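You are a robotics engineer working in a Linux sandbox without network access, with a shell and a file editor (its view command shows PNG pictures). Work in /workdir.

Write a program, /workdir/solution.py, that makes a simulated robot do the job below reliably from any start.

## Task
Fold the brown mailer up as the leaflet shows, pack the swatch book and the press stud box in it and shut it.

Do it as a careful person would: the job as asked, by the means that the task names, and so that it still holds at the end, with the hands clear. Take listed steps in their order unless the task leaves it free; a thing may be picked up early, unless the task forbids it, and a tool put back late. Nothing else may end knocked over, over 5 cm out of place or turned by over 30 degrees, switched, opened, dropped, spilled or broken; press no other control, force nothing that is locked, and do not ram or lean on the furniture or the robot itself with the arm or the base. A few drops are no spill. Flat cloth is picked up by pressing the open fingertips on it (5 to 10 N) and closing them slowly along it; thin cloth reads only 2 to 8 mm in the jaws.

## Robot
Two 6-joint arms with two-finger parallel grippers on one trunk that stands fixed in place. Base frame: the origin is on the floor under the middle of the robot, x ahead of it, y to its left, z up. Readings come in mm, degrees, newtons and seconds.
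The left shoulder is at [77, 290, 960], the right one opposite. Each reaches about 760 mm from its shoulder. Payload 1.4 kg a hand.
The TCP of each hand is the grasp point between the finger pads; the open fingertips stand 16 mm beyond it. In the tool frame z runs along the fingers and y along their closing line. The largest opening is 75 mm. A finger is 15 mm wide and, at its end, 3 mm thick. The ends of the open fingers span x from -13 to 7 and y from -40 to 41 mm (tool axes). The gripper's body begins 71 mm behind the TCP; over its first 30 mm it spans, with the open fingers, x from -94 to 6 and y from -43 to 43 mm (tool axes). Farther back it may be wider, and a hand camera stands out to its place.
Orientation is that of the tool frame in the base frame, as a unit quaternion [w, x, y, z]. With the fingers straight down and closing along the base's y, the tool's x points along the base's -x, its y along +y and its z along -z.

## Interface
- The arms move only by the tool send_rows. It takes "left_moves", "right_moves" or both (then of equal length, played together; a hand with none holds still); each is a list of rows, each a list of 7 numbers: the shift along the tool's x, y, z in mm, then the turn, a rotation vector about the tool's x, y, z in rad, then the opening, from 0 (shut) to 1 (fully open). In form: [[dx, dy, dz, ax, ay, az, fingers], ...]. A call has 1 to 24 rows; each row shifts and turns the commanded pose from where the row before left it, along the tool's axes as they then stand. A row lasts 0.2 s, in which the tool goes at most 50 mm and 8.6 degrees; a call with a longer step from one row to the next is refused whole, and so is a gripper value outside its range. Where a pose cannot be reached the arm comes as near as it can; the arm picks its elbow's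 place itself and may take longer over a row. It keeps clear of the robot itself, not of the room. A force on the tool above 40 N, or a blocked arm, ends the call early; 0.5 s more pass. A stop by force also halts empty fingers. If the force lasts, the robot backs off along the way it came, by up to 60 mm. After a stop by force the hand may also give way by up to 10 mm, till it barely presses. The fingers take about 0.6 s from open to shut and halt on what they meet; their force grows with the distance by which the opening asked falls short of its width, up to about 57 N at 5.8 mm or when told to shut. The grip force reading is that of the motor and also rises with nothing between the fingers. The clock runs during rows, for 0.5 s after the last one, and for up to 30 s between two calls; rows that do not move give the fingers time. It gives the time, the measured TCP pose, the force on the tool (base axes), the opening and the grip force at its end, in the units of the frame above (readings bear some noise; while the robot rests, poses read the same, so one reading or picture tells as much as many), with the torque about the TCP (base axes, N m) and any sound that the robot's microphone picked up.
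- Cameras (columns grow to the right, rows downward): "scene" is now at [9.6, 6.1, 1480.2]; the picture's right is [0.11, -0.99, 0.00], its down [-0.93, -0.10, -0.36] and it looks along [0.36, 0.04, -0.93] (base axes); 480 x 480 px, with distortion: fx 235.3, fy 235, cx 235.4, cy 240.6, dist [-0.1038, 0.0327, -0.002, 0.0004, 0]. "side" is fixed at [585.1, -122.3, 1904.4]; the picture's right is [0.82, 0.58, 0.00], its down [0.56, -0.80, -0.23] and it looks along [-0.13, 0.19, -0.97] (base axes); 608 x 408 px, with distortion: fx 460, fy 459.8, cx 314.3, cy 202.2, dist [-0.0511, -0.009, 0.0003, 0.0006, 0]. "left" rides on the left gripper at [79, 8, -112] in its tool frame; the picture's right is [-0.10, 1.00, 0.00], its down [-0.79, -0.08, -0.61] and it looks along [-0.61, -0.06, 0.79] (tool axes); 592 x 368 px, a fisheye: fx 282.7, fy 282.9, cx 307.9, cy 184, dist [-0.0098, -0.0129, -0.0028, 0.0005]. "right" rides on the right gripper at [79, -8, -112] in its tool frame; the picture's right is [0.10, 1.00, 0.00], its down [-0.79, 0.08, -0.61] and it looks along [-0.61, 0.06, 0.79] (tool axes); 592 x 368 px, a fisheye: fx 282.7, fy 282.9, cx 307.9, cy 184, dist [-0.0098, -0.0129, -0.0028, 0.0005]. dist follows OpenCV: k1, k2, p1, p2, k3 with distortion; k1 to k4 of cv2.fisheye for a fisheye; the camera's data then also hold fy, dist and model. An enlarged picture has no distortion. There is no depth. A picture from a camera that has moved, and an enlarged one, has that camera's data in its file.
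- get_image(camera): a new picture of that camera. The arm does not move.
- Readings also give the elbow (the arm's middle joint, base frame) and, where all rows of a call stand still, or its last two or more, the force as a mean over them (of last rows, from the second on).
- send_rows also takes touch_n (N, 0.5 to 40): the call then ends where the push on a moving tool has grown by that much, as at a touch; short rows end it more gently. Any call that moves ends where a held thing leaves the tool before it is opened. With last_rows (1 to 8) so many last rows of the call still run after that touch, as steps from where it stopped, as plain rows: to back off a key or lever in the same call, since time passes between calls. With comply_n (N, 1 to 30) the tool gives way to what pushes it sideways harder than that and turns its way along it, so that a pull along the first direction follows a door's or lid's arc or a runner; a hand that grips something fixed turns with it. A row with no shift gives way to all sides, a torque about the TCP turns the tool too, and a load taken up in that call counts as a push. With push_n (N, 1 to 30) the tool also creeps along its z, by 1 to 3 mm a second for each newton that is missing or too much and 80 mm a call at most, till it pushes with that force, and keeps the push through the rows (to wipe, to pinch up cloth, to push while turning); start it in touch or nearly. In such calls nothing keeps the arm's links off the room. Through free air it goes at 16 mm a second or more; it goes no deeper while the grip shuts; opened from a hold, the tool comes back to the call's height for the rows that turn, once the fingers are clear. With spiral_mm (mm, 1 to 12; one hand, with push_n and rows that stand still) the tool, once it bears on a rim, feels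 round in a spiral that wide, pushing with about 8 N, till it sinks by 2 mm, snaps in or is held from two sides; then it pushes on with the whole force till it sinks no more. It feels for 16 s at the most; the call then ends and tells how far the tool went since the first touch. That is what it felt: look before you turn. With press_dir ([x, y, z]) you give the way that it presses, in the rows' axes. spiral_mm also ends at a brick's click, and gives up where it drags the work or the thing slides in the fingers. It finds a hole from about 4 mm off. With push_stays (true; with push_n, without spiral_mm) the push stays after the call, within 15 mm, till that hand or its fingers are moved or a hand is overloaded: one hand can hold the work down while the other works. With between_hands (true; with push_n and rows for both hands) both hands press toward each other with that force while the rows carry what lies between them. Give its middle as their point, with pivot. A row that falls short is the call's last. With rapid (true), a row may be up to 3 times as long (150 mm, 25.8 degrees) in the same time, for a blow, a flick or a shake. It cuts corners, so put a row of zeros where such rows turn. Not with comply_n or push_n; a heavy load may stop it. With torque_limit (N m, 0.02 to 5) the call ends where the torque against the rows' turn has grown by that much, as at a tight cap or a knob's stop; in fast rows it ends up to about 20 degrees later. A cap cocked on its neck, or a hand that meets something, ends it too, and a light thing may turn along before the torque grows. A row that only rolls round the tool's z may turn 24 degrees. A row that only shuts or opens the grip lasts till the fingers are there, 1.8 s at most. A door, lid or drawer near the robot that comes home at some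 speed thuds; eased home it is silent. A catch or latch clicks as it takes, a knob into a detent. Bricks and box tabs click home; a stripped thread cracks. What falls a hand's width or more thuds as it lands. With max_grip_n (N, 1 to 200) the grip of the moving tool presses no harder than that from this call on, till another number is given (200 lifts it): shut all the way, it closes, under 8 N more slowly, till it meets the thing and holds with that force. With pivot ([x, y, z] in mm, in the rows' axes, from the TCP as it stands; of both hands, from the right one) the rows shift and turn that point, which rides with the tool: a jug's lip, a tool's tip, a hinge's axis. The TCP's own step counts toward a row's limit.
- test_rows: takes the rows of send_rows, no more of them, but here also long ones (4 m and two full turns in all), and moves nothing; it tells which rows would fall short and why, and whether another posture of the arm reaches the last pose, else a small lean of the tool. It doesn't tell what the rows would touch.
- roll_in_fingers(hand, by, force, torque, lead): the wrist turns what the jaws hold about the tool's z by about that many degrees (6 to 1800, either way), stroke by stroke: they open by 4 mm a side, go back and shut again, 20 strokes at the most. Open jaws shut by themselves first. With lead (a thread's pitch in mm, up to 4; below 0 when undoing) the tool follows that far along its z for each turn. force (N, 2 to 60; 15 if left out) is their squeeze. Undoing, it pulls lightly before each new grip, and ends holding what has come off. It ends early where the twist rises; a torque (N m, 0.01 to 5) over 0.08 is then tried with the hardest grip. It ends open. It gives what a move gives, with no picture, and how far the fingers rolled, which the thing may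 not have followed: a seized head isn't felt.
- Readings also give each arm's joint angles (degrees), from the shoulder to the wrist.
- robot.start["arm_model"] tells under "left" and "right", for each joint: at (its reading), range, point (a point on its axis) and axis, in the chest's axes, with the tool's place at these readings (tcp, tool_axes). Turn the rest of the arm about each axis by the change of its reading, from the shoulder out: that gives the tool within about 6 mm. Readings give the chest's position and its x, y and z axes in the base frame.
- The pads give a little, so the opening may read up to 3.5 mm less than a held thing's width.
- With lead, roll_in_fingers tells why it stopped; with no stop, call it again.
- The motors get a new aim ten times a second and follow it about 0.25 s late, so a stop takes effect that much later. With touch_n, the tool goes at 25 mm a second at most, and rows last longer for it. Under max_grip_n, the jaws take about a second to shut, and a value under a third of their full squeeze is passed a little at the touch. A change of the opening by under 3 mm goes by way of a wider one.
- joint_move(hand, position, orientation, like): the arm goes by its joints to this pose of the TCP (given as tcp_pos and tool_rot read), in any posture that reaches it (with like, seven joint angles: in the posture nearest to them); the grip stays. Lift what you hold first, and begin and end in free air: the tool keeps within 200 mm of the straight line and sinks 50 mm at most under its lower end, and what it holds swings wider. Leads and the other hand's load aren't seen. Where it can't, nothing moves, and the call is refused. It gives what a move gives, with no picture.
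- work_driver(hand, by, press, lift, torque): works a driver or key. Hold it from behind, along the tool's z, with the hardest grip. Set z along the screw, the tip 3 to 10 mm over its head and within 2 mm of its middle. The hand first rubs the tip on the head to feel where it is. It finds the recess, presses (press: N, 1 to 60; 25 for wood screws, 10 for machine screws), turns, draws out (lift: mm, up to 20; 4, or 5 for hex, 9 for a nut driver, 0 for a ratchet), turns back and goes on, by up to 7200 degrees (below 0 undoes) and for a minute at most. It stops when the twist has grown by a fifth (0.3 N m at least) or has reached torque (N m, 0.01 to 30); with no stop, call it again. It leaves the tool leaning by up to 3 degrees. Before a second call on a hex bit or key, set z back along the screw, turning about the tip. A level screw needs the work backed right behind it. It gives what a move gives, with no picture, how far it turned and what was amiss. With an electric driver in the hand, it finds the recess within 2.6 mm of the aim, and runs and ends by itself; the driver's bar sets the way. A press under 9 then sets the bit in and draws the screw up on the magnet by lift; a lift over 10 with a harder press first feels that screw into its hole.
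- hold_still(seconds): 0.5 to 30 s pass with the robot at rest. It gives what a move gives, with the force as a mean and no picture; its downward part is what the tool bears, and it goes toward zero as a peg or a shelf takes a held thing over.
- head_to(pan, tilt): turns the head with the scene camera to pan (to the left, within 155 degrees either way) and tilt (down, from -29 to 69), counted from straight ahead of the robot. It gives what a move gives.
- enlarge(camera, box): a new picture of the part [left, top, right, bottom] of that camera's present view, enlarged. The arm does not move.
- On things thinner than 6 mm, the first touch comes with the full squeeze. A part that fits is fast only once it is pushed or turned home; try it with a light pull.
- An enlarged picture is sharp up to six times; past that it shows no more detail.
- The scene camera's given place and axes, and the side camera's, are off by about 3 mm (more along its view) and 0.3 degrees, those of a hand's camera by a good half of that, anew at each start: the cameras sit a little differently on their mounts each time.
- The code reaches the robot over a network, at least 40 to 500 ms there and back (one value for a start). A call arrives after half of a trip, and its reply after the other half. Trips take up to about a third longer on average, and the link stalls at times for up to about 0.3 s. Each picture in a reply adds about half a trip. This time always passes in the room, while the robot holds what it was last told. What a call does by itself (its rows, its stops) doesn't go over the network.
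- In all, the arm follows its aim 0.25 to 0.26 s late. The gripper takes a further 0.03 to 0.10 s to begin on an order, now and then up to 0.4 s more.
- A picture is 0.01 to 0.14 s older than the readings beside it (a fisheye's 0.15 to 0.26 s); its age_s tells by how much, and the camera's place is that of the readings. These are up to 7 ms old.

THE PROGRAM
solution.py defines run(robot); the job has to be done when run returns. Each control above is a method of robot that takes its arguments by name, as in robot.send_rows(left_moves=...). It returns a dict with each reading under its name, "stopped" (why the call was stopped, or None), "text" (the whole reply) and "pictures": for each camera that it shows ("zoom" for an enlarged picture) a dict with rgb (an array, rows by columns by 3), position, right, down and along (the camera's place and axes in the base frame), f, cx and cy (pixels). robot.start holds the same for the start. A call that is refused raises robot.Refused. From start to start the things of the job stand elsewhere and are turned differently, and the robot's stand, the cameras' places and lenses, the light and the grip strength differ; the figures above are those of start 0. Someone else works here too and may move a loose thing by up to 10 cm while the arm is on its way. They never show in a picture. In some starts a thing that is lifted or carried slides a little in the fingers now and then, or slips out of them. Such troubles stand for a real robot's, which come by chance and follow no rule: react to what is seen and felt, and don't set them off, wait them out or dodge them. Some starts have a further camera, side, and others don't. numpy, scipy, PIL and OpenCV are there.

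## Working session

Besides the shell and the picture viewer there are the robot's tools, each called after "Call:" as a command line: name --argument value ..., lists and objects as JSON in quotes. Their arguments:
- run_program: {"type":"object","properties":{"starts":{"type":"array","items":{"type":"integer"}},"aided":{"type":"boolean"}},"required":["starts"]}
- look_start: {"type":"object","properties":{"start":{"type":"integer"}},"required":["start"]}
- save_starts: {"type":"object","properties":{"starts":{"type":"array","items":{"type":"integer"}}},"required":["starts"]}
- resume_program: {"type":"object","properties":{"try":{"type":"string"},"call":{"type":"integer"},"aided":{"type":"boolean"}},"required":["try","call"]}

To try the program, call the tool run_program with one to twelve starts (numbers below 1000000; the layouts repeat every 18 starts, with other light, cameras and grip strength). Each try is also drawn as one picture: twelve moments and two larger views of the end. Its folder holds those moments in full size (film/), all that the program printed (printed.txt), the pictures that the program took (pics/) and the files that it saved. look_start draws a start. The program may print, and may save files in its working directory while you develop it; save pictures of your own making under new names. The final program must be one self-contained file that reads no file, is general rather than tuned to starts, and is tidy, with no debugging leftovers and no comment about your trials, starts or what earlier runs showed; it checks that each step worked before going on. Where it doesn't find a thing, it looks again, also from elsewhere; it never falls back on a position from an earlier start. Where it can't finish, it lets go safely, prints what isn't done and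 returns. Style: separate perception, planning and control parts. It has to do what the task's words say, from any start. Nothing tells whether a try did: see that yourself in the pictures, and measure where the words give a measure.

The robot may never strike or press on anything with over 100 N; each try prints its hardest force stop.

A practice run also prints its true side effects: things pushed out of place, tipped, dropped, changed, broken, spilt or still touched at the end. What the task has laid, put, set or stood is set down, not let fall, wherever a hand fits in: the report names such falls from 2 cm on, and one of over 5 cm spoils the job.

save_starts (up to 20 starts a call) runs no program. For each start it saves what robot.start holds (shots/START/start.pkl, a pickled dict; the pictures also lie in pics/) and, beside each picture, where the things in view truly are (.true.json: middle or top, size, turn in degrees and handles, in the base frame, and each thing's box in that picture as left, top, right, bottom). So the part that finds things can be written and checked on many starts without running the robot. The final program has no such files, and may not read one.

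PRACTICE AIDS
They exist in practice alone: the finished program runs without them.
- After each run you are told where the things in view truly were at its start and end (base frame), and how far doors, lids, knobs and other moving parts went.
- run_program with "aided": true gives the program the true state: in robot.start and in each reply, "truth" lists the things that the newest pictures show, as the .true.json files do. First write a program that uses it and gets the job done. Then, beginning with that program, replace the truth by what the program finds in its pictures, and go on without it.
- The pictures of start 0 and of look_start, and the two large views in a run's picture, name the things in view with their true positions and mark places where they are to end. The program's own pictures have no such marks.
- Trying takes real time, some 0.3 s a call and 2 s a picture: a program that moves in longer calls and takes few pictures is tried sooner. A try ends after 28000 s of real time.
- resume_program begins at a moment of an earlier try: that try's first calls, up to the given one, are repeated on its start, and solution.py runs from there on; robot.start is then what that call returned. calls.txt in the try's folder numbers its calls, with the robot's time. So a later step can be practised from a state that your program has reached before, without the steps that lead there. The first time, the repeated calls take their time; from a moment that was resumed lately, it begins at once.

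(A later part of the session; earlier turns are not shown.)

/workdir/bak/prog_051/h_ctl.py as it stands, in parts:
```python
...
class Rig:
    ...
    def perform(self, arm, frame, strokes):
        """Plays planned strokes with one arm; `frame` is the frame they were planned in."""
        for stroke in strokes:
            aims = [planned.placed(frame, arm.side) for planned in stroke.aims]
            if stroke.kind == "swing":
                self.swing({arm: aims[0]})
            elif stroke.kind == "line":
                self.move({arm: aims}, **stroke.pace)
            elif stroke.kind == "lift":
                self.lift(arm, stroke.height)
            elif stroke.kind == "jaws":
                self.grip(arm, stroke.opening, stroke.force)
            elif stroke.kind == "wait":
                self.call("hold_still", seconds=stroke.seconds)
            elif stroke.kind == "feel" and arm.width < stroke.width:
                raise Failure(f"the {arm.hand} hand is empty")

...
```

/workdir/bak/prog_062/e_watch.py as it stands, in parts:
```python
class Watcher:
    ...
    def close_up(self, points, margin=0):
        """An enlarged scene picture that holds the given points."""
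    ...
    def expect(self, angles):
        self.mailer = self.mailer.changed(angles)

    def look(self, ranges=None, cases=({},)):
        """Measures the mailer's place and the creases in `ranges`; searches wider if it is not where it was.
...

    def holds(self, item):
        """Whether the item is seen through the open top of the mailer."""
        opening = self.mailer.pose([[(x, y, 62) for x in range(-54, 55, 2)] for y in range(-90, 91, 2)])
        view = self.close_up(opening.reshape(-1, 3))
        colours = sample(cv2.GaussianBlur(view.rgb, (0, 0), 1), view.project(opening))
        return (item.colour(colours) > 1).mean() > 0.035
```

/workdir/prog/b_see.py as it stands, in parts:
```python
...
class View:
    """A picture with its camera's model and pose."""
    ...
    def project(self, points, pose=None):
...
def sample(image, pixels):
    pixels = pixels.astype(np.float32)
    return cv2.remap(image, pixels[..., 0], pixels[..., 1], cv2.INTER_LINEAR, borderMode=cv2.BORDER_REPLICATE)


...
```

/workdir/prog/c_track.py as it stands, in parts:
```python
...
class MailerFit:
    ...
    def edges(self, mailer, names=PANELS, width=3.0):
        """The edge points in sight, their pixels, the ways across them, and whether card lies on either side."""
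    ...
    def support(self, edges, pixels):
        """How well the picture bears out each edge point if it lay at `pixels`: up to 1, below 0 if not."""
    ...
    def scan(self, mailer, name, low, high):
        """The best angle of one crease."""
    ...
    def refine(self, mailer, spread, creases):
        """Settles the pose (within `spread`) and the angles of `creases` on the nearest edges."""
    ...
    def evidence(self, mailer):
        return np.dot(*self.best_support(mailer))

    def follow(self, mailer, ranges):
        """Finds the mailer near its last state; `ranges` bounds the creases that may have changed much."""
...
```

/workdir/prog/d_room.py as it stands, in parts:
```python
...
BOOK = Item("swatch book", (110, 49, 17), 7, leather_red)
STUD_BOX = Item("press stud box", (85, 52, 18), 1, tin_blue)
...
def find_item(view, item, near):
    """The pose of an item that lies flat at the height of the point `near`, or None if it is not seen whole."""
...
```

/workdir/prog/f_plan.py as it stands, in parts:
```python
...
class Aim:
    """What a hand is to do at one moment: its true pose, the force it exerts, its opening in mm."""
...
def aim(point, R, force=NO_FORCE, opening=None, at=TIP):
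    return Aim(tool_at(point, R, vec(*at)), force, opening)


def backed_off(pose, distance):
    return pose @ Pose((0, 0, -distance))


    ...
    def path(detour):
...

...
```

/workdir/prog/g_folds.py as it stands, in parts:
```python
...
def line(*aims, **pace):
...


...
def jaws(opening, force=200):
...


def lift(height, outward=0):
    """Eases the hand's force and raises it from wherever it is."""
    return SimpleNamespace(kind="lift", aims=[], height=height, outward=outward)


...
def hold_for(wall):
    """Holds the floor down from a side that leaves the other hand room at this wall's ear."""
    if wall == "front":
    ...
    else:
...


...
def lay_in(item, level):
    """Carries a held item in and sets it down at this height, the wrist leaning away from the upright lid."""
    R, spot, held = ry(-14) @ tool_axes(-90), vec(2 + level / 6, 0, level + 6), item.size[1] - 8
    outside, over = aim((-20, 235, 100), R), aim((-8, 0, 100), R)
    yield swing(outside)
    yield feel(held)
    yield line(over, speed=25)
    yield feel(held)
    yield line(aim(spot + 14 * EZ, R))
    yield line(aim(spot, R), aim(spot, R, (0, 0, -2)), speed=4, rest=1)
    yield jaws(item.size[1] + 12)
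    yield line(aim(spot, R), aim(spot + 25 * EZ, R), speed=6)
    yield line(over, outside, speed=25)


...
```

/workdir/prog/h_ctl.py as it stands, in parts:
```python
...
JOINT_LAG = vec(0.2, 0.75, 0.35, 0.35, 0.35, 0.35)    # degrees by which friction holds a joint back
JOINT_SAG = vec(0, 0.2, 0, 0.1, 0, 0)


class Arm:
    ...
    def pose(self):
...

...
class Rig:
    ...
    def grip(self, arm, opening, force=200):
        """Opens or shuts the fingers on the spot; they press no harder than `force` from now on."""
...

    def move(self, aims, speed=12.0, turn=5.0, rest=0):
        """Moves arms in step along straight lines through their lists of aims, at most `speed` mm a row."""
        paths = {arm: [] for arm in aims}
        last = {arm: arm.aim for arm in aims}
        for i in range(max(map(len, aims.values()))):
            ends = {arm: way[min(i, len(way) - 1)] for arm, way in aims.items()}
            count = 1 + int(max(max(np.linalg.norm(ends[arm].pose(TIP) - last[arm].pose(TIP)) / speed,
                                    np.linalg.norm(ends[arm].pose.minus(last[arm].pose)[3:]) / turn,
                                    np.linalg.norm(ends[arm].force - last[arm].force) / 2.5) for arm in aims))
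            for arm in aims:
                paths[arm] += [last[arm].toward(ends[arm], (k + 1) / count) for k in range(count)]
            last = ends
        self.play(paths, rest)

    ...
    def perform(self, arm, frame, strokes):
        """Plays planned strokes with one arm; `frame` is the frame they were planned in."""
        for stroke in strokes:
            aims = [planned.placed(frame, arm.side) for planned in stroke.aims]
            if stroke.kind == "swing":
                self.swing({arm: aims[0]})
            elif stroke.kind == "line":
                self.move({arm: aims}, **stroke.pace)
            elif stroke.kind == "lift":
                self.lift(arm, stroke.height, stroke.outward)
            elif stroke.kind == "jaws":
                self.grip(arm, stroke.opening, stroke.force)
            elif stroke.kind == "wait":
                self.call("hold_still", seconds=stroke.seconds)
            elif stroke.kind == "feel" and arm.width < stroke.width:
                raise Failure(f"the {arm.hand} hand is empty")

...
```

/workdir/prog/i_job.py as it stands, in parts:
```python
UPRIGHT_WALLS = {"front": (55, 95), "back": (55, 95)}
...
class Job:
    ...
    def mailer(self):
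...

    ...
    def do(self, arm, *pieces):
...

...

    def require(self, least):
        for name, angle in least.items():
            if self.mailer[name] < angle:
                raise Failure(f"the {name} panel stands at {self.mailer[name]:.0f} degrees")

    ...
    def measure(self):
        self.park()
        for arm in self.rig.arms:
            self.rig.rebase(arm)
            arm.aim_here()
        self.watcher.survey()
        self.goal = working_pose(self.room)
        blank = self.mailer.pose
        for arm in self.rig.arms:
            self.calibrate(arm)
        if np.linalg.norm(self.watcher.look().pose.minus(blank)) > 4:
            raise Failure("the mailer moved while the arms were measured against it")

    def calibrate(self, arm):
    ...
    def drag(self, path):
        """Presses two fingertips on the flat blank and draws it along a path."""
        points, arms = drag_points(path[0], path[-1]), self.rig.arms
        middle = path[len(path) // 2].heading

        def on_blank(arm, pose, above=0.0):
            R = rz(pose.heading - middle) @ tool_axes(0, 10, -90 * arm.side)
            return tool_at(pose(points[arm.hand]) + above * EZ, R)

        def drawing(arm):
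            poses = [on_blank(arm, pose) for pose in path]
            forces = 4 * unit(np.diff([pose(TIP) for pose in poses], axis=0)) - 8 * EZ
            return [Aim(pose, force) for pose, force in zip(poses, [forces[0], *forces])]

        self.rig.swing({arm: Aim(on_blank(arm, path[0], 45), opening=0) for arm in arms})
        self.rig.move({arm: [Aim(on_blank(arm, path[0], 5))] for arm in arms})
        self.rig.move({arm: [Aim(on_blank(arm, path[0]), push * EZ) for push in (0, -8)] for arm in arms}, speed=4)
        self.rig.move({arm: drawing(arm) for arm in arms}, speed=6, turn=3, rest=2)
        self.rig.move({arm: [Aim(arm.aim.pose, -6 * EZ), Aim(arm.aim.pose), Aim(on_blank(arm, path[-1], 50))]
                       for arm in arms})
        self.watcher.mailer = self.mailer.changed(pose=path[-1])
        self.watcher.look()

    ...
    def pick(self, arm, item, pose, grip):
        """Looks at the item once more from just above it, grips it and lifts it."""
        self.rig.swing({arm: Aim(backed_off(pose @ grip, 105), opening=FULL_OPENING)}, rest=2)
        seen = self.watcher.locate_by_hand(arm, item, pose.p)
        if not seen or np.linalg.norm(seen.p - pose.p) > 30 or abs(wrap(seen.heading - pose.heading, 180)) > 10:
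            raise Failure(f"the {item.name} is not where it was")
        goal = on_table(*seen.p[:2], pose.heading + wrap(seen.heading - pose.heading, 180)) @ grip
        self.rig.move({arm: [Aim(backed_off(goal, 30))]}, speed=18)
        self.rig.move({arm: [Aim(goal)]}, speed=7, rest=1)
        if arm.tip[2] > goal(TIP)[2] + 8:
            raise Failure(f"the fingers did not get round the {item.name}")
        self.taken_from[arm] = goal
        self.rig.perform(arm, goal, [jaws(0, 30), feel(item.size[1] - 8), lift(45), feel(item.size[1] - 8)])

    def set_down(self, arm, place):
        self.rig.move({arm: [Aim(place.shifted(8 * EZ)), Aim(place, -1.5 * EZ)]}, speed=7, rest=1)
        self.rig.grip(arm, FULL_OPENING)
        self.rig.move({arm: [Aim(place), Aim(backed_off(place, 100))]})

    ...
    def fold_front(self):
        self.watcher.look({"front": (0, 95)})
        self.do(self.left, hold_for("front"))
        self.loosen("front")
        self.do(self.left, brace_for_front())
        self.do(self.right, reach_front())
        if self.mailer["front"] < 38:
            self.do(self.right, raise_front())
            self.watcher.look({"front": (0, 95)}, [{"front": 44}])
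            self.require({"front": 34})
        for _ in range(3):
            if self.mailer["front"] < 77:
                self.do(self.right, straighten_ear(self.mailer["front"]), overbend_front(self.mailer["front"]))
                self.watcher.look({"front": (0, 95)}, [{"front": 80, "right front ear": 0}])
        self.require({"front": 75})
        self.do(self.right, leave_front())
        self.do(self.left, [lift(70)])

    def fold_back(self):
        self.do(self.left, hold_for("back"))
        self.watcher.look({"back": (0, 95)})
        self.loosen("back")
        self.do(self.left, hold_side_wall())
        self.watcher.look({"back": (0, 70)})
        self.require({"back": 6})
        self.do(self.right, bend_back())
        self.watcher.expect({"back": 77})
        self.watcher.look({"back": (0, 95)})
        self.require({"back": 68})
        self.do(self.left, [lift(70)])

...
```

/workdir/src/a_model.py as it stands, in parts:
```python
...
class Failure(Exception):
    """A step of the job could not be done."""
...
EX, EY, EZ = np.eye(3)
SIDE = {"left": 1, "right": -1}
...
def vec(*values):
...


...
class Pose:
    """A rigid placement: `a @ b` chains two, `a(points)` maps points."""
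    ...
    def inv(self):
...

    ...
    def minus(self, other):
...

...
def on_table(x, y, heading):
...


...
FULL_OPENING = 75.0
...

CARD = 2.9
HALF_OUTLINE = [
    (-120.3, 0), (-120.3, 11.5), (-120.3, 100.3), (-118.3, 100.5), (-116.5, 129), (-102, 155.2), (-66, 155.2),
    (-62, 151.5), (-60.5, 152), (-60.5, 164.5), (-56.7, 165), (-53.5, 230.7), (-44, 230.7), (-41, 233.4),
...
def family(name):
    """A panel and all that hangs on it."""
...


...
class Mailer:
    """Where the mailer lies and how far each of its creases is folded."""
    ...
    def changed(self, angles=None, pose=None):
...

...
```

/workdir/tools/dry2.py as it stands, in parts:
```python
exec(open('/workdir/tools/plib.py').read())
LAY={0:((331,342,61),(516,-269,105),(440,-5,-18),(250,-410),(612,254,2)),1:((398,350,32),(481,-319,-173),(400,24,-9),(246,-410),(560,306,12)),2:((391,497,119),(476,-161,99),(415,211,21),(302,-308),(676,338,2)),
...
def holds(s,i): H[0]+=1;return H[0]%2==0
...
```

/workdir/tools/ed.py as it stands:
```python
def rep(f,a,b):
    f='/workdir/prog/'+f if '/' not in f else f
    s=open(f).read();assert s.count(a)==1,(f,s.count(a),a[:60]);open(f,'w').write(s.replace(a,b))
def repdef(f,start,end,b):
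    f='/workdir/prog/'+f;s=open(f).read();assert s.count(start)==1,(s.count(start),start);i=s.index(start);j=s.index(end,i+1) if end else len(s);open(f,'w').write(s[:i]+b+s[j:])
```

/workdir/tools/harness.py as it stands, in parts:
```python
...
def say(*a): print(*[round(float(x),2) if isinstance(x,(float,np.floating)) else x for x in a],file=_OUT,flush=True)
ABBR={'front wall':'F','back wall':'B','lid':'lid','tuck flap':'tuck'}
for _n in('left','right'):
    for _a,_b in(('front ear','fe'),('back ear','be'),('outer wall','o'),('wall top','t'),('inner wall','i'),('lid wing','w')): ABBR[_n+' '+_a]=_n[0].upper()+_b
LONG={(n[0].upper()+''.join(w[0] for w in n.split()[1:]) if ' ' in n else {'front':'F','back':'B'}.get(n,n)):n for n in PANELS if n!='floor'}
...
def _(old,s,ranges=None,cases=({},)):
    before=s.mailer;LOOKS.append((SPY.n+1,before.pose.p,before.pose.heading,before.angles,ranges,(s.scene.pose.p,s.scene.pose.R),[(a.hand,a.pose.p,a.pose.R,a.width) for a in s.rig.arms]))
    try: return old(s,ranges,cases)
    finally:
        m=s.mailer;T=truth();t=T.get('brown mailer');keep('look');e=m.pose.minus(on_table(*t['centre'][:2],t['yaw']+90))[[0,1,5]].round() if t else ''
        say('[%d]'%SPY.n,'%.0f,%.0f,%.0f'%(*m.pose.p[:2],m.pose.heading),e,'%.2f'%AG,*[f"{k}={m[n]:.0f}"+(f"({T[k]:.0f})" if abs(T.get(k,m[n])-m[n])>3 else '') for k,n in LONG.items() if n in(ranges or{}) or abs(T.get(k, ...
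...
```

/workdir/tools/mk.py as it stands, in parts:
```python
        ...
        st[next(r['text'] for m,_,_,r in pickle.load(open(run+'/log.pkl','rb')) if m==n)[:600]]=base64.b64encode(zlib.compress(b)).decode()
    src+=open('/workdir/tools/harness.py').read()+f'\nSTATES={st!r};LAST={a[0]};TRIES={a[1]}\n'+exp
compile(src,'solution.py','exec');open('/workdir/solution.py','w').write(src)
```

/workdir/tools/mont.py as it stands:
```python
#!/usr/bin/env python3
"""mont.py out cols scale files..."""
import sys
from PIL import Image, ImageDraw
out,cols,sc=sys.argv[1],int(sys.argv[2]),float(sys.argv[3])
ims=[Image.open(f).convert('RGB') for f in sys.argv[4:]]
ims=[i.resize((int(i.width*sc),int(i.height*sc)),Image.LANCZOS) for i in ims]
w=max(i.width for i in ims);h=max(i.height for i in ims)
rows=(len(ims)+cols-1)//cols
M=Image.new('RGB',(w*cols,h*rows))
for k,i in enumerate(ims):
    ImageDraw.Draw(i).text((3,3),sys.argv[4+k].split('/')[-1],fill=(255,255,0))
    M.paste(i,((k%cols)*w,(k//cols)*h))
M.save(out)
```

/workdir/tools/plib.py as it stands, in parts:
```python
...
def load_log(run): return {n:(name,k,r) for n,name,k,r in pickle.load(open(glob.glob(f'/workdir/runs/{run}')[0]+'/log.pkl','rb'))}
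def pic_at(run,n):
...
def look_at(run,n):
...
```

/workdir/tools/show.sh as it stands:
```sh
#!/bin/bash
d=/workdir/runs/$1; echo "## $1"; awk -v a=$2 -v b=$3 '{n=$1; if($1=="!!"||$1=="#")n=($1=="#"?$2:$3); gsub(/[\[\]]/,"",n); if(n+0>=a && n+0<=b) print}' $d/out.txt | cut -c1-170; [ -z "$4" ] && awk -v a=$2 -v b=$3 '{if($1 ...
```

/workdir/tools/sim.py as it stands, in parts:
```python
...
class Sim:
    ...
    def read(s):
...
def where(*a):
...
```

```bash
cd /workdir && cat tools/plib.py; cat prog/c_track.py; python3 tools/mont.py pics/m.png 3 0.9 runs/059_start63/pk_186_look.jpg runs/059_start63/pk_195_look.jpg runs/059_start44/pk_343_holds.jpg
```

```text
import sys,glob,pickle,json,time
def program(): return '\n\n\n'.join(open(f).read().strip('\n') for f in sorted(glob.glob('/workdir/prog/[a-z]_*.py')))+'\n'
exec(compile(program(),'prog','exec'))
np.set_printoptions(precision=1, suppress=True, linewidth=200, legacy='1.25')
import io
class _U(pickle.Unpickler):
    def persistent_load(s,i): return None if i=='robot' else np.zeros(i,'f') if isinstance(i,tuple) else globals()[i]
def load_ck(run,i): return _U(io.BytesIO(pickle.load(open(glob.glob(f'/workdir/runs/{run}')[0]+f'/ck_{i}.pkl','rb'))[2])).load()
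def load_log(run): return {n:(name,k,r) for n,name,k,r in pickle.load(open(glob.glob(f'/workdir/runs/{run}')[0]+'/log.pkl','rb'))}
def pic_at(run,n):
    L=load_log(run);d=glob.glob(f'/workdir/runs/{run}')[0];ns=[m for m in L if L[m][2].get('pictures')]
    fs=sorted(f for f in glob.glob(d+'/pics/*.png') if not f.split('/')[-1].startswith('000'))[-len(ns):]
    p=dict(list(L[n][2]['pictures'].values())[0]);p['rgb']=cv2.imread(fs[ns.index(n)])[...,::-1].copy();return p
def readings_at(run,n):
    L=load_log(run);return next(L[m][2] for m in range(n,0,-1) if m in L and 'left_tcp_pos' in L[m][2])
def look_at(run,n):
    "state before the look whose first picture is call n -> (mailer, fit, truth angles)"
    d=glob.glob(f'/workdir/runs/{run}')[0];_,p,h,ang,rng,sp,arms=next(l for l in pickle.load(open(d+'/looks.pkl','rb')) if l[0]==n)
    hands=[b for hand,P,R,w in arms for b in hand_solids(hand,Pose(P,R),w)]
    return Mailer(on_table(*p[:2],h)).changed(ang),MailerFit(View(pic_at(run,n),Pose(*sp)),hands),rng
def first_hit(eye, points, solids):
    """How far along the sight line to each point the first solid lies: 1 at the point, infinite for none."""
    if not solids:
        return np.full(len(points), np.inf)
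    planes = np.array(solids, np.float32).transpose(1, 0, 2)
    slope = planes[..., :3] @ (points - eye).T.astype(np.float32) + 1e-9
    crossing = -(planes[..., :3] @ eye.astype(np.float32) + planes[..., 3])[..., None] / slope
    enter, leave = np.where(slope < 0, crossing, 0).max(0), np.where(slope > 0, crossing, np.inf).min(0)
    return np.where((enter < leave) & (enter > 0), enter, np.inf).min(0)


def crowding(pixels, across):
    """How many edge points share each one's stretch of the picture."""
    apart = pixels[None] - pixels[:, None]
    over = (apart * across[:, None]).sum(-1) ** 2
    return (np.exp(-over / 8 - ((apart ** 2).sum(-1) - over) / 9) * (across @ across.T) ** 2).sum(1)


class MailerFit:
    """Fits the partly folded mailer to the edges in one view; `occluders` are solids that may hide it."""

    def __init__(self, view, occluders=()):
        self.view, self.occluders = view, list(occluders)
        smooth = cv2.GaussianBlur(view.rgb, (0, 0), 0.8)
        warm = warmth(smooth)
        lit = smooth.mean(-1) > 45
        grey, brown = np.percentile(warm[lit], (6, 90))
        card = np.clip(((warm - grey) / max(brown - grey, 0.3) - 0.2) / 0.5, 0, 1)
        self.features = np.dstack([np.log(smooth.mean(-1) + 15), card]).astype(np.float32)

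    def edges(self, mailer, names=PANELS, width=3.0):
        """The edge points in sight, their pixels, the ways across them, and whether card lies on either side."""
        view, eye, solids = self.view, self.view.pose.p, mailer.solids()
        owners, flat, points, tangents = [], [], [], []
        for name in names:
            p, t, creases = PANEL_EDGES[name]
            sharp = np.array([not c or mailer[c] > 25 for c in creases])
            pose = mailer.panel(name)
            owners += [name] * sharp.sum()
            flat.append(p[sharp]), points.append(pose(p[sharp])), tangents.append(t[sharp] @ pose.R.T)
        owners, flat, points, tangents = np.array(owners), np.vstack(flat), np.vstack(points), np.vstack(tangents)
        aside = np.cross(unit(points - eye), tangents)
        keep = (first_hit(eye, points, solids + self.occluders) > 1) & view.shows(view.project(points), 6)
        owners, flat, points, tangents, aside = owners[keep], flat[keep], points[keep], tangents[keep], aside[keep]
        pixels, across = image_normals(view, points, unit(aside), tangents)
        step = unit(aside) * (width * np.linalg.norm(points - eye, axis=1) / view.data["f"])[:, None]

        def card_at(targets):
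            depth = first_hit(eye, targets, solids)
            hit = np.abs(mailer.pose.inv()(eye + np.minimum(depth, 9)[:, None] * (targets - eye)))
            return np.isfinite(depth) & ~np.all((hit > (*SLOT[0], 0)) & (hit < (*SLOT[2], CARD)), axis=1)

        card = np.stack([card_at(points - step), card_at(points + step)], -1)
        return SimpleNamespace(owners=owners, flat=flat, points=points, pixels=pixels, across=across, card=card,
                               width=width, weight=np.minimum(np.linalg.norm(aside, axis=1), 1 / crowding(pixels, across)))

    def support(self, edges, pixels):
        """How well the picture bears out each edge point if it lay at `pixels`: up to 1, below 0 if not."""
        if not len(edges.points):
            return np.zeros(pixels.shape[:-1])
        grid = pixels.reshape(-1, len(edges.points), 2)
        left, before, after, right = (sample(self.features, grid + k * edges.width * edges.across)
                                      for k in (-1, -1 / 3, 1 / 3, 1))
        wrong = np.abs(left[..., 1] - edges.card[:, 0]) + np.abs(right[..., 1] - edges.card[:, 1])
        outline = np.diff(edges.card.astype(int))[:, 0]
        step = after - before
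        contrast = np.where(outline, 1.5 * outline * step[..., 1], 0.9 * np.tanh(np.abs(step[..., 0]) / 0.2))
        return np.clip(contrast - 0.2 - 0.6 * wrong, -0.8, 1.3).reshape(pixels.shape[:-1])

    def slide(self, mailer, reach, turn, names=PANELS):
        """The best place on a grid of shifts and turns along the table."""
        scale = self.view.data["f"] / np.linalg.norm(mailer.pose.p - self.view.pose.p)
        edges = self.edges(mailer, names, max(3.0, 0.4 * reach * scale))
        local = mailer.pose.inv()(edges.points)
        shifts = np.linspace(-reach, reach, 13)
        poses = [mailer.pose.nudged(vec(x, y, 0, 0, 0, a)) for x in shifts for y in shifts
                 for a in np.linspace(-turn, turn, 9)]
        scores = self.support(edges, self.view.project(np.array([pose(local) for pose in poses]))) @ edges.weight
        return mailer.changed(pose=poses[scores.argmax()])

    def scan(self, mailer, name, low, high):
        """The best angle of one crease."""
        angles = np.arange(low, high + 0.1, 0.75 if len(family(name)) > 3 else 1.25)
        scores = []
        for angle in angles:
            edges = self.edges(mailer.changed({name: angle}), family(name))
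            scores.append(self.support(edges, edges.pixels) @ edges.weight - 0.03 * abs(angle - mailer[name]))
        return mailer.changed({name: angles[np.argmax(scores)]})

    def refine(self, mailer, spread, creases):
        """Settles the pose (within `spread`) and the angles of `creases` on the nearest edges."""
        def varied(x):
            return mailer.changed({name: mailer[name] + a for name, a in zip(creases, x[6:])}, mailer.pose.nudged(x))

        def pixels_at(x):
            state, points = varied(x), np.zeros_like(edges.flat)
            for name in set(edges.owners):
                points[edges.owners == name] = state.panel(name)(edges.flat[edges.owners == name])
            return self.view.project(points)

        x = np.zeros(6 + len(creases))
        prior = np.diag(1 / np.square(np.r_[spread, np.full(len(creases), 2.0)]))
        for reach in (4, 2.5, 1.5):
            edges = self.edges(varied(x))
            if len(edges.points) < 20:
                break
            steps = np.arange(-reach, reach + 0.1, 0.25)
            scores = self.support(edges, edges.pixels + steps[:, None, None] * edges.across)
            best = (scores - 0.02 * steps[:, None] ** 2).argmax(0)
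            found = (scores.max(0) > 0.25) & (best > 0) & (best < len(steps) - 1)
            jacobian = np.stack([((pixels_at(x + 0.01 * e) - edges.pixels) * edges.across).sum(1) / 0.01
                                 for e in np.eye(len(x))], 1)
            x = x + robust_step(jacobian[found], steps[best][found], prior, x, reach)[0]
        return varied(x)

    def best_support(self, mailer):
        edges = self.edges(mailer)
        return self.support(edges, edges.pixels + vec(-1, 0, 1)[:, None, None] * edges.across).max(0), edges.weight

    def agreement(self, mailer):
        """The share of the edge points in sight that the picture bears out."""
        scores, _ = self.best_support(mailer)
        return (scores > 0.1).sum() / max(len(scores), 1)

    def evidence(self, mailer):
        return np.dot(*self.best_support(mailer))

    def follow(self, mailer, ranges):
        """Finds the mailer near its last state; `ranges` bounds the creases that may have changed much."""
        changing = {member for name in ranges for member in family(name)}
        steady = [name for name in PANELS if name not in changing]
        mailer = self.slide(self.slide(mailer, 24, 8, steady), 6, 2, steady)
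        for again in (False, True):
            for name, (low, high) in ranges.items():
                mailer = self.scan(mailer, name, low, high)
            if not again:
                mailer = self.slide(self.slide(mailer, 12, 3), 4, 1)
        return self.refine(mailer, (3, 3, 0.01, 0.001, 0.001, 1), list(PANELS)[1:])
```

View /workdir/pics/m.png

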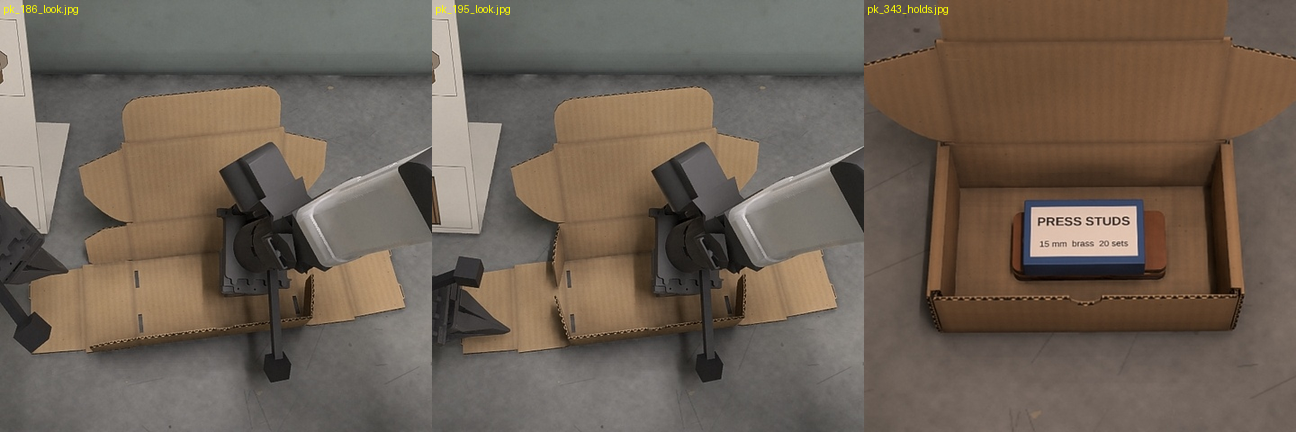

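```bash
cd /workdir && sed -n '/^def item_spots/,$p' prog/d_room.py; sed -n '/^class Item/,/^class Room/p' prog/a_model.py | head -50; grep -n "def warmth" -A5 prog/*.py; grep -n "def redness" -A5 prog/*.py; nproc
```

```text
def item_spots(view, item, corner, count=3):
    """The places on the table that stand out most in an item's colour."""
    xs, ys = (np.arange(start - 40, start + size, 4.0) for start, size in zip(corner, TABLE_SIZE))
    rgb, shown = top_view(view, xs, ys, TABLE_Z + item.size[2])
    colour = np.float32(np.clip(item.colour(rgb) - np.median(item.colour(rgb)), 0, 2) * shown)
    score = cv2.GaussianBlur(colour, (0, 0), 6) - cv2.GaussianBlur(colour, (0, 0), 16)
    score[:10], score[:, :10] = 0, 0
    for _ in range(count):
        row, column = np.unravel_index(score.argmax(), score.shape)
        cv2.circle(score, (int(column), int(row)), 20, 0, -1)
        yield vec(xs[row], ys[column], TABLE_Z)


def find_item(view, item, near):
    """The pose of an item that lies flat at the height of the point `near`, or None if it is not seen whole."""
    low, base, top, eye = near[:2] - 130, near[2], near[2] + item.size[2], view.pose.p
    rgb, shown = top_view(view, low[0] + np.arange(260), low[1] + np.arange(260), top)
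    colour = item.colour(cv2.GaussianBlur(rgb, (0, 0), 1))
    mask = np.uint8((colour > np.clip(np.median(colour), -0.4, 0.4) + 1) & shown)
    mask = cv2.morphologyEx(cv2.medianBlur(mask, 3), cv2.MORPH_CLOSE, np.ones((9, 9)))
    around = np.array([(cos(a), sin(a)) for a in range(0, 360, 5)]).T

    def misfit(x, hull):
        corners = Pose((x[0], x[1], base), rz(x[2]))(item.corners) - eye
        shadow = eye[:2] + corners[:, :2] * (top - eye[2]) / corners[:, 2:]
        swell = (hull @ around).max(0) - (shadow @ around).max(0)
        return swell - np.clip(swell.mean(), -1, 2)

    best = (1.6 / unit(eye - near)[2], None)
    for contour in cv2.findContours(mask, cv2.RETR_EXTERNAL, cv2.CHAIN_APPROX_SIMPLE)[0]:
        hull = np.float32(cv2.convexHull(contour)[:, 0, ::-1] + low)
        if 0.6 < cv2.contourArea(hull) / item.size[:2].prod() < 2.5:
            centre, (a, b), angle = cv2.minAreaRect(hull)
            fit = least_squares(misfit, [*centre, angle + 90 * (b > a)], args=(hull,), loss="soft_l1", diff_step=1e-5)
            if np.abs(fit.fun).mean() < best[0]:
                best = (np.abs(fit.fun).mean(), Pose((*fit.x[:2], base), rz(fit.x[2])))
    return best[1]


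class Item:
    """A thing to be packed: a block with rounded corners, its origin under its middle and X along it."""

    def __init__(self, name, size, rounding, colour):
        self.name, self.size, self.colour = name, vec(*size), colour
        angles = np.array([quarter + a for quarter in range(0, 360, 90) for a in (1, 45, 89)])
        around = np.c_[cos(angles), sin(angles)]
        outline = np.sign(around) * (self.size[:2] / 2 - rounding) + rounding * around
        self.corners = np.r_[flat(outline), flat(outline) + size[2] * EZ]
        self.foot = np.r_[flat(outline[1::3]), edge_samples(outline, 18)[0]]


class Room:
prog/b_see.py:48:def warmth(rgb):
prog/b_see.py-49-    """High on brown card, near zero on grey, below zero on blue; shadows change it little."""
prog/b_see.py-50-    return (rgb[..., 0] - rgb[..., 2]) / (rgb.mean(-1) + 12)
prog/b_see.py-51-
prog/b_see.py-52-
prog/b_see.py-53-def redness(rgb):
prog/b_see.py:53:def redness(rgb):
prog/b_see.py-54-    """Near zero on card and on grey, high on red-brown."""
prog/b_see.py-55-    return (rgb[..., 0] - 2 * rgb[..., 1] + rgb[..., 2]) / (rgb.mean(-1) + 12)
prog/b_see.py-56-
prog/b_see.py-57-
prog/b_see.py-58-def image_normals(view, points, normals, tangents, pose=None):
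2
```

```bash
cd /workdir && cat > /tmp/t.py <<'E'
exec(open('/workdir/tools/plib.py').read())
from multiprocessing import Pool
def one(d):
    run=d.split('/')[-1];L=load_log(run);out=[]
    for l in pickle.load(open(d+'/looks.pkl','rb')):
        ears=[n for n in (l[4] or {}) if 'ear' in n]
        if not ears: continue
        m,fit,rng=look_at(run,l[0]);T={t['name'][13:]:t.get('now') for t in L[l[0]][2].get('truth',[])}
        m=fit.follow(m.changed({e:T.get(e,78) for e in ears}),UPRIGHT_WALLS)
        for e in ears:
            a=fit.scan(m.changed({e:0}),e,-10,20);b=fit.scan(m.changed({e:78}),e,55,100)
            out.append((run[-2:],l[0],e,T.get(e),round(fit.evidence(b)-fit.evidence(a),1),b[e]))
    return out
with Pool(8) as p: R=sum(p.map(one,sorted(glob.glob('/workdir/runs/059_*')+glob.glob('/workdir/runs/055_*'))),[])
for e in sorted({r[2] for r in R}):
    print(e,'flat',sorted(r[4] for r in R if r[2]==e and r[3] is not None and r[3]<30)[-6:],'folded',sorted(r[4] for r in R if r[2]==e and r[3] is not None and r[3]>30)[:9],'err',np.percentile([r[5]-r[3] for r in R if r[2]==e and r[3] is not None and r[3]>30],[0,10,90,100]))
E
OMP_NUM_THREADS=1 python3 /tmp/t.py
```

```text
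left back ear flat [-21.4, -21.4, -21.2, -20.9, -20.6, -18.9] folded [21.6, 22.8, 23.0, 23.2, 23.7, 24.0, 24.1, 24.1, 24.2] err [-2.7 -2.2 -0.8 -0.5]
left front ear flat [-7.5, -7.4, -6.6, -4.8, -4.6, -0.1] folded [7.7, 7.8, 8.1, 8.2, 8.2, 8.3, 8.5, 8.8, 8.9] err [-0.6 -0.5  0.8  1.1]
right back ear flat [-20.3, -20.0, -19.9, -19.5, -19.3, -19.3] folded [24.3, 25.2, 26.2, 26.2, 26.3, 26.3, 26.3, 26.4, 26.4] err [-1.8 -1.6  0.2  0.3]
right front ear flat [-6.0, -4.6, -4.2, -4.0, -2.9, -2.0] folded [10.0, 12.4, 12.6, 12.7, 12.9, 13.3, 13.5, 13.6, 14.0] err [-0.5 -0.2  1.1  6.6]
```

```bash
cd /workdir && cat > /tmp/p.py <<'E'
exec(open('/workdir/tools/ed.py').read())
repdef('c_track.py','    def scan(self, mailer, name, low, high):','    def refine(','''    def scan(self, mailer, name, low, high):
        """The best angle of one crease: its own panels' edges name two, and all the edges decide between them."""
        angles = np.arange(low, high + 0.1, 0.75 if len(family(name)) > 3 else 1.25)
        states, change = [mailer.changed({name: angle}) for angle in angles], 0.03 * np.abs(angles - mailer[name])
        own_edges = (self.edges(state, family(name)) for state in states)
        scores = np.array([self.support(edges, edges.pixels) @ edges.weight for edges in own_edges]) - change
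        best = scores.argmax()
        rival = np.where(np.abs(angles - angles[best]) > 40, scores, -np.inf).argmax() if high - low > 85 else best
        return states[max({best, rival}, key=lambda i: self.evidence(states[i]) - change[i])]

''')
rep('/workdir/tools/harness.py','for a in s.rig.arms]))','for a in s.rig.arms],cases))')
rep('/workdir/tools/plib.py','rng,sp,arms=next(l for','rng,sp,arms=next(l[:7] for')
E
python3 /tmp/p.py; cat > tools/reg.py <<'E'
exec(open('/workdir/tools/plib.py').read())
from multiprocessing import Pool
NAME={'front':'front wall','back':'back wall','tuck':'tuck flap'}
for s in SIDE: NAME|={s+' outer':s+' outer wall',s+' top':s+' wall top',s+' inner':s+' inner wall',s+' wing':s+' lid wing'}
def one(d):
    run=d.split('/')[-1];L=load_log(run);out=[];n=0
    for l in pickle.load(open(d+'/looks.pkl','rb')):
        if not l[4] or max(b-a for a,b in l[4].values())<=85: continue
        m,fit,rng=look_at(run,l[0]);T={t['name'][13:]:t.get('now') for t in L[l[0]][2].get('truth',[])};k=list(rng)[0];h=k.split()[0]
        cases=l[7] if len(l)>7 else [{h+' top':a,h+' inner':a+3} for a in(0,55,86)] if rng[k]==(-5,95) else [{}]
        m=max((fit.follow(m.changed(c),rng) for c in cases),key=fit.evidence);n+=1
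        out+=[f'{l[0]} {e}={m[e]:.0f}({T[NAME.get(e,e)]:.0f})' for e in rng if e!='lid' and abs(m[e]-(T.get(NAME.get(e,e)) or m[e]))>7]
    print(run,n,*out,flush=True)
with Pool(2) as p: p.map(one,sorted(sum([glob.glob(f'/workdir/runs/{a}*') for a in sys.argv[1:]],[])),1)
E
(OMP_NUM_THREADS=1 python3 tools/reg.py 059 055 > /tmp/reg.txt 2>&1 &) ; grep -n "^BOOK\|^STUD_BOX" -A1 prog/*.py; cat > /tmp/t.py <<'E'
exec(open('/workdir/tools/plib.py').read())
D=[]
for d in sorted(glob.glob('/workdir/runs/059_*')+glob.glob('/workdir/runs/055_*')):
    run=d.split('/')[-1];L=load_log(run);LK=pickle.load(open(d+'/looks.pkl','rb'))
    for f in sorted(glob.glob(d+'/pk_*holds.jpg')):
        n=int(f.split('_')[-2]);l=next((l for l in LK if l[0]>n),LK[-1]);m=Mailer(on_table(*l[1][:2],l[2])).changed(l[3]);T={t['name']:t for t in L[n][2]['truth']}
        D.append((run,n,(m.pose.p,m.pose.heading,m.angles),pic_at(run,n),l[5],{k:T.get(k) for k in(BOOK.name,STUD_BOX.name,'brown mailer')}))
pickle.dump(D,open('/tmp/holds.pkl','wb'));print(len(D))
I=[]
for run,n,(p,h,a),pic,sp,T in D:
    v=View(pic,Pose(*sp));P=on_table(*p[:2],h);I.append(np.uint8(sample(v.rgb,v.project(P([[(x,y,30) for y in range(110,-110,-2)] for x in range(90,-60,-2)])))[...,::-1]))
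I+=[I[0]*0]*(-len(I)%12);cv2.imwrite('/workdir/pics/m.png',np.vstack([np.hstack(I[k:k+12]) for k in range(0,len(I),12)]))
E
python3 /tmp/t.py
```

```text
prog/d_room.py:37:BOOK = Item("swatch book", (110, 49, 17), 7, leather_red)
prog/d_room.py:38:STUD_BOX = Item("press stud box", (85, 52, 18), 1, tin_blue)
prog/d_room.py-39-
53
```

View /workdir/pics/m.png

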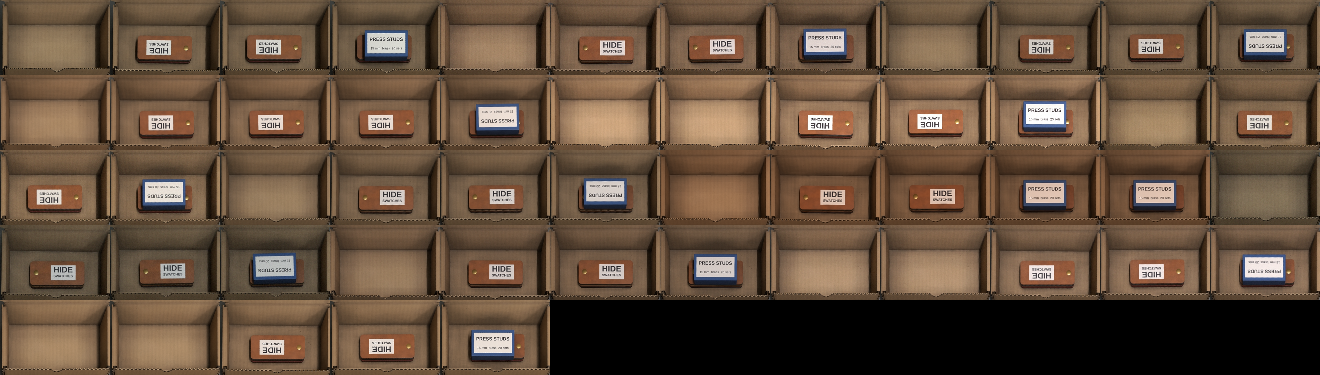

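```bash
cd /workdir && sed -n 26,37p prog/d_room.py; cat > /tmp/t.py <<'E'
exec(open('/workdir/tools/plib.py').read())
D=pickle.load(open('/tmp/holds.pkl','rb'));R=[];C=[]
for run,n,(p,h,a),pic,sp,T in D:
    v=View(pic,Pose(*sp));P=on_table(*p[:2],h)
    c=sample(cv2.GaussianBlur(v.rgb,(0,0),1),v.project(P([[(x, y, 62) for x in range(-54, 55, 2)] for y in range(-90, 91, 2)])))
    med=np.median(c,(0,1));C.append(med/med.mean()*115);g=np.float32(vec(150,115,80)/med);c=c*g;v.rgb=v.rgb*g
    ins=[T[i.name] is not None and abs(P.inv()(T[i.name]['centre'])[1])<90 for i in(BOOK,STUD_BOX)]
    item=(None,BOOK,STUD_BOX)[sum(ins)];f=item and find_item(v,item,P((0,0,CARD+17*(item is STUD_BOX))))
    R.append((sum(ins),*[(i.colour(c)>1).mean() for i in(BOOK,STUD_BOX)]))
    if item:
        M=on_table(*T['brown mailer']['centre'][:2],T['brown mailer']['yaw']+90)
        print(run[-2:],item.name[0],M.inv()(T[item.name]['centre'])[:2].round(),f and (f.p[:2]-T[item.name]['centre'][:2]).round(),end='; ')
R=np.array(R);print(np.median(C,0))
for k in range(3): print(k,100*R[R[:,0]==k,1:].min(0),100*R[R[:,0]==k,1:].max(0))
E
python3 /tmp/t.py; cat /tmp/reg.txt
```

```text
    return best[1]


def leather_red(rgb):
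    return np.minimum(redness(rgb) / 0.16, warmth(rgb) / 0.3)


def tin_blue(rgb):
    return -warmth(rgb) / 0.4


BOOK = Item("swatch book", (110, 49, 17), 7, leather_red)
25 s [2. 1.] [-0.  3.]; 25 s [2. 1.] [-0.  3.]; 25 p [-0. -1.] [0. 3.]; 32 s [ 3. -2.] [-2.  3.]; 32 s [ 3. -2.] [-2.  3.]; 32 p [3. 1.] None; 34 s [ 5. -3.] [-0.  2.]; 34 s [ 5. -3.] [-0.  2.]; 34 p [3. 1.] [-0.  2.]; 41 s [ 2. -2.] [-0.  4.]; 41 s [ 2. -2.] [-0.  4.]; 41 s [ 2. -2.] [-0.  4.]; 41 p [ 3. -3.] [0. 4.]; 38 s [ 3. -1.] [-2.  3.]; 38 s [ 3. -1.] [-2.  3.]; 38 p [8. 1.] [-1.  4.]; 40 s [3. 1.] [ 0. -0.]; 40 s [3. 1.] [ 1. -0.]; 40 p [3. 3.] [1. 0.]; 42 s [ 4. -2.] [1. 0.]; 42 s [ 4. -2.] None; 42 p [5. 1.] [ 1. -0.]; 44 s [ 4. -3.] [6. 2.]; 44 s [ 4. -3.] [6. 2.]; 44 p [1. 1.] None; 44 p [1. 1.] None; 47 s [ 5. -3.] [2. 1.]; 47 s [ 5. -3.] [3. 1.]; 47 p [5. 3.] [2. 0.]; 48 s [ 4. -1.] [ 1. -3.]; 48 s [ 4. -1.] [ 1. -4.]; 48 p [3. 0.] [ 1. -4.]; 51 s [ 4. -3.] [4. 4.]; 51 s [ 4. -3.] [5. 4.]; 51 p [2. 4.] [5. 4.]; 63 s [ 4. -5.] [-5.  4.]; 63 s [ 4. -5.] [-5.  4.]; 63 p [2. 6.] None; [146.4 112.6  85.2]
0 [0. 0.] [0.1 0. ]
1 [1.6 0. ] [15.7  0. ]
2 [4.7 3.8] [7.8 5.6]
055_start20 5
```

```bash
cd /workdir && cat > /tmp/t.py <<'E'
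exec(open('/workdir/tools/plib.py').read())
D=pickle.load(open('/tmp/holds.pkl','rb'));R=[];N=[]
for run,n,(p,h,a),pic,sp,T in D:
    v=View(pic,Pose(*sp));P=on_table(*p[:2],h);S=cv2.GaussianBlur(v.rgb,(0,0),1)
    c=sample(S,v.project(P([[(x, y, 62) for x in range(-54, 55, 2)] for y in range(-90, 91, 2)])))
    med=np.median(np.r_[c[:12],c[-12:]],(0,1));g=np.float32(vec(150,115,80)/med);c=c*g;v.rgb=v.rgb*g
    ins=[T[i.name] is not None and abs(P.inv()(T[i.name]['centre'])[1])<90 for i in(BOOK,STUD_BOX)]
    item=(None,BOOK,STUD_BOX)[sum(ins)];f=item and find_item(v,item,P((0,0,CARD+17*(item is STUD_BOX))))
    R.append((sum(ins),*[(i.colour(c)>t).mean() for i in(BOOK,STUD_BOX) for t in(.4,.6,.8,1)]))
    if item and not f: N.append((run,item.name))
R=np.array(R);print(N)
for k in range(3): print(k,100*R[R[:,0]==k,1:].min(0),100*R[R[:,0]==k,1:].max(0))
E
python3 /tmp/t.py; cat /tmp/reg.txt
```

```text
[]
0 [0.1 0.  0.  0.  0.  0.  0.  0. ] [1.2 0.6 0.2 0.1 0.  0.  0.  0. ]
1 [19.8 18.2 17.3 15.9  0.   0.   0.   0. ] [22.8 20.8 19.2 18.2  0.   0.   0.   0. ]
2 [6.5 6.1 5.6 5.2 8.1 7.3 4.8 4.1] [9.7 9.2 8.8 8.  9.9 9.1 8.1 6.9]
055_start20 5
```

```bash
cd /workdir && cat > /tmp/p.py <<'E'
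exec(open('/workdir/tools/ed.py').read())
repdef('e_watch.py','    def holds(self, item):',None,'''    def look_inside(self):
        """A view into the open mailer with the light's colour taken out, and the colours in its opening."""
        opening = self.mailer.pose([[(x, y, 62) for x in range(-54, 55, 2)] for y in range(-90, 91, 2)])
        view = self.close_up(opening.reshape(-1, 3))
        colours = sample(cv2.GaussianBlur(view.rgb, (0, 0), 1), view.project(opening))
        gain = np.float32(CARD_COLOUR / np.median(np.r_[colours[:12], colours[-12:]], (0, 1)))
        view.rgb = view.rgb * gain
        return view, colours * gain

    def holds(self, item):
        """Whether the item is seen through the open top of the mailer."""
        return (item.colour(self.look_inside()[1]) > 0.6).mean() > 0.025
''')
rep('a_model.py','CARD = 2.9\n','CARD = 2.9\nCARD_COLOUR = vec(150, 115, 80)\n')
rep('g_folds.py','''def lift(height, outward=0):
    """Eases the hand's force and raises it from wherever it is."""
    return SimpleNamespace(kind="lift", aims=[], height=height, outward=outward)
''','''def release(opening):
    return SimpleNamespace(kind="release", aims=[], opening=opening)


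def lift(height):
    """Eases the hand's force and raises it from wherever it is."""
    return SimpleNamespace(kind="lift", aims=[], height=height)
''')
rep('g_folds.py','''    yield jaws(item.size[1] + 12)
    yield line(aim(spot, R), aim(spot + 25 * EZ, R), speed=6)''','''    yield release(item.size[1] + 12)
    yield line(aim(spot + 25 * EZ, R), speed=6)''')
rep('h_ctl.py','''                self.lift(arm, stroke.height, stroke.outward)
''','''                self.lift(arm, stroke.height)
            elif stroke.kind == "release":
                self.release(arm, stroke.opening)
''')
rep('h_ctl.py','''    def move(self, aims, speed=12.0''','''    def release(self, arm, opening):
        """Lets go of an item that has been set down; the push ends first, or the hand would lunge."""
        self.move({arm: [Aim(arm.pose)]})
        self.grip(arm, opening, ITEM_GRIP)
        self.grip(arm, opening)

    def move(self, aims, speed=12.0''')
rep('h_ctl.py','JOINT_SAG = vec(0, 0.2, 0, 0.1, 0, 0)\n','JOINT_SAG = vec(0, 0.2, 0, 0.1, 0, 0)\nITEM_GRIP = 30    # newtons\n')
rep('i_job.py','[jaws(0, 30), feel','[jaws(0, ITEM_GRIP), feel')
rep('i_job.py','''        self.rig.grip(arm, FULL_OPENING)
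        self.rig.move({arm: [Aim(place), Aim(backed_off(place, 100))]})''','''        self.rig.release(arm, FULL_OPENING)
        self.rig.move({arm: [Aim(backed_off(place, 100))]})''')
rep('i_job.py','''    def require(self, least):''','''    def confirm_place(self, ranges=None, tolerance=14):
        """Looks whether the mailer still lies where a hand was sent to it."""
        before = self.mailer.pose
        if np.linalg.norm(self.watcher.look(ranges).pose.minus(before)) > tolerance:
            raise Failure("the mailer has been moved")

    def require(self, least):''')
rep('i_job.py','''        blank = self.mailer.pose
        for arm in self.rig.arms:
            self.calibrate(arm)
        if np.linalg.norm(self.watcher.look().pose.minus(blank)) > 4:
            raise Failure("the mailer moved while the arms were measured against it")
''','''        for arm in self.rig.arms:
            self.calibrate(arm)
        self.confirm_place(tolerance=4)
''')
rep('i_job.py','''        self.rig.move({arm: [Aim(on_blank(arm, path[0], 5))] for arm in arms})
''','''        self.rig.move({arm: [Aim(on_blank(arm, path[0], 5))] for arm in arms})
        self.confirm_place()
''')
rep('i_job.py','''        self.do(self.left, hold_for("front"))
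''','''        self.do(self.left, hold_for("front"))
        self.confirm_place()
''')
rep('i_job.py','''        self.do(self.left, hold_for("back"))
        self.watcher.look({"back": (0, 95)})''','''        self.do(self.left, hold_for("back"))
        self.confirm_place({"back": (0, 95)})''')
rep('i_job.py','''        self.watcher.look({"back": (0, 70)})''','''        self.confirm_place({"back": (0, 70)})''')
rep('i_job.py','''            self.watcher.look({"front": (0, 95)}, [{"front": 44}])''','''            self.watcher.expect({"front": 44})
            self.watcher.look({"front": (0, 95)})''')
rep('i_job.py','''                self.watcher.look({"front": (0, 95)}, [{"front": 80, "right front ear": 0}])''','''                self.watcher.expect({"front": 82, "right front ear": 0})
                self.watcher.look({"front": (0, 95)})''')
E
python3 /tmp/p.py; sleep 240; cat /tmp/reg.txt; sed -n '/^def drag_points/,/^def /p' prog/f_plan.py
```

```text
055_start20 5
055_start32 20
055_start25 24
055_start34 20
055_start41 20
055_start45 5
059_start36 12 167 right front ear=-1(7)
059_start37 14 159 right front ear=-1(7)
059_start39 12 209 right back ear=-4(3) 209 right front ear=-0(7)
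059_start38 20
059_start40 20
059_start42 22
059_start44 20
059_start47 20
059_start48 20 412 right wing=-8(-1)
059_start51 20
059_start53 6
def drag_points(start, end):
    """For each hand, the point of the blank to drag it by from `start` to `end`."""
    across = rz(-start.heading - wrap(end.heading - start.heading) / 2) @ EY
    return {hand: vec(15, 0, CARD) + 110 * side * across for hand, side in SIDE.items()}


def needed_areas(room, start, goal):
```

```bash
cd /workdir && sleep 20; tail -1 /tmp/reg.txt; python3 tools/dry2.py 0 2>&1 | grep -v "^{" | cut -c1-300; python3 tools/mk.py 10 3; cp -r prog bak/prog_063
```

```text
059_start63 28
0 [402.   0.] [8, 8] sl:0 pr:0 ease {'r:fold_tuck': 8} gap {'r:straighten_ear': -26, 'r:overbend_front': -8} slide [54] 52 846 5
```

```bash
cd /workdir && sed -n '/^class Room/,$p' prog/a_model.py; sed -n '/^def hand_solids/,/^def /p' prog/a_model.py; grep -n "^HAND_\|^PLATE\|^ROBOT" -A3 prog/a_model.py | head -30
```

```text
class Room:
    """What stands fixed: the table, given by its near right corner, the leaflet stand and the arms' plate."""

    def __init__(self, corner, leaflet):
        self.corner = corner
        self.solids = [solid(ARM_PLATE)] + ([placed_solid(solid(LEAFLET), leaflet)] if leaflet else [])

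    def gap(self, points, others=()):
        """About how far each point is from the nearest solid."""
        planes = np.array(self.solids + list(others))
        return (planes[..., :3] @ points.T + planes[..., 3:]).max(1).min(0)

    def arm_gap(self, hand, pose, others=()):
        """About how much room the gripper's body, its camera, the wrist and the forearm have."""
        joints, axes, _ = arm_chain(hand, inverse(hand, pose)[0])
        centres = np.r_[pose([(-25, 0, -85), (-65, 0, -85), (-44, 0, -150), (83, 0, -120)]),
                        [joints[4] + 70 * SIDE[hand] * axes[4], joints[3], (joints[3] + joints[2]) / 2]]
        return (self.gap(centres, others) - (45, 45, 38, 28, 36, 42, 38)).min()
def hand_solids(hand, pose, opening, margin=6.0):
    """Generous convex bodies round the fingers, the gripper, its camera, the wrist and the forearm."""
    m, half = margin, opening / 2
    parts = [[(x, k * y, z) for z, back, thick in ((16 + m, -7, 3), (-75, -100, 28))
              for x in (back - m, 7 + m) for y in (half - m, half + thick + m)] for k in (1, -1)]
    parts += [block((-100 - m, -50 - m, -105 - m), (10 + m, 50 + m, -60)), block((-85, -42, -205), (5, 42, -100)),
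              block((0, -16, -135), (68, 16, -103))]
    solids = [placed_solid(solid(np.array(part, float)), pose) for part in parts]
    joints, axes, _ = arm_chain(hand, inverse(hand, pose)[0])
    for a, b in ((joints[4], joints[4] + 100 * SIDE[hand] * axes[4]), (joints[4], joints[3]), (joints[3], joints[2])):
        along = Rotation.align_vectors([b - a, axes[3]], [EZ, EY], [np.inf, 1])[0].as_matrix()
        solids.append(placed_solid(solid(block((-42, -46, -25), (42, 46, np.linalg.norm(b - a) + 15))), Pose(a, along)))
    return solids + [placed_solid(solid(block((62, -30, -142), (104, 30, -98))), pose)]


def family(name):
```

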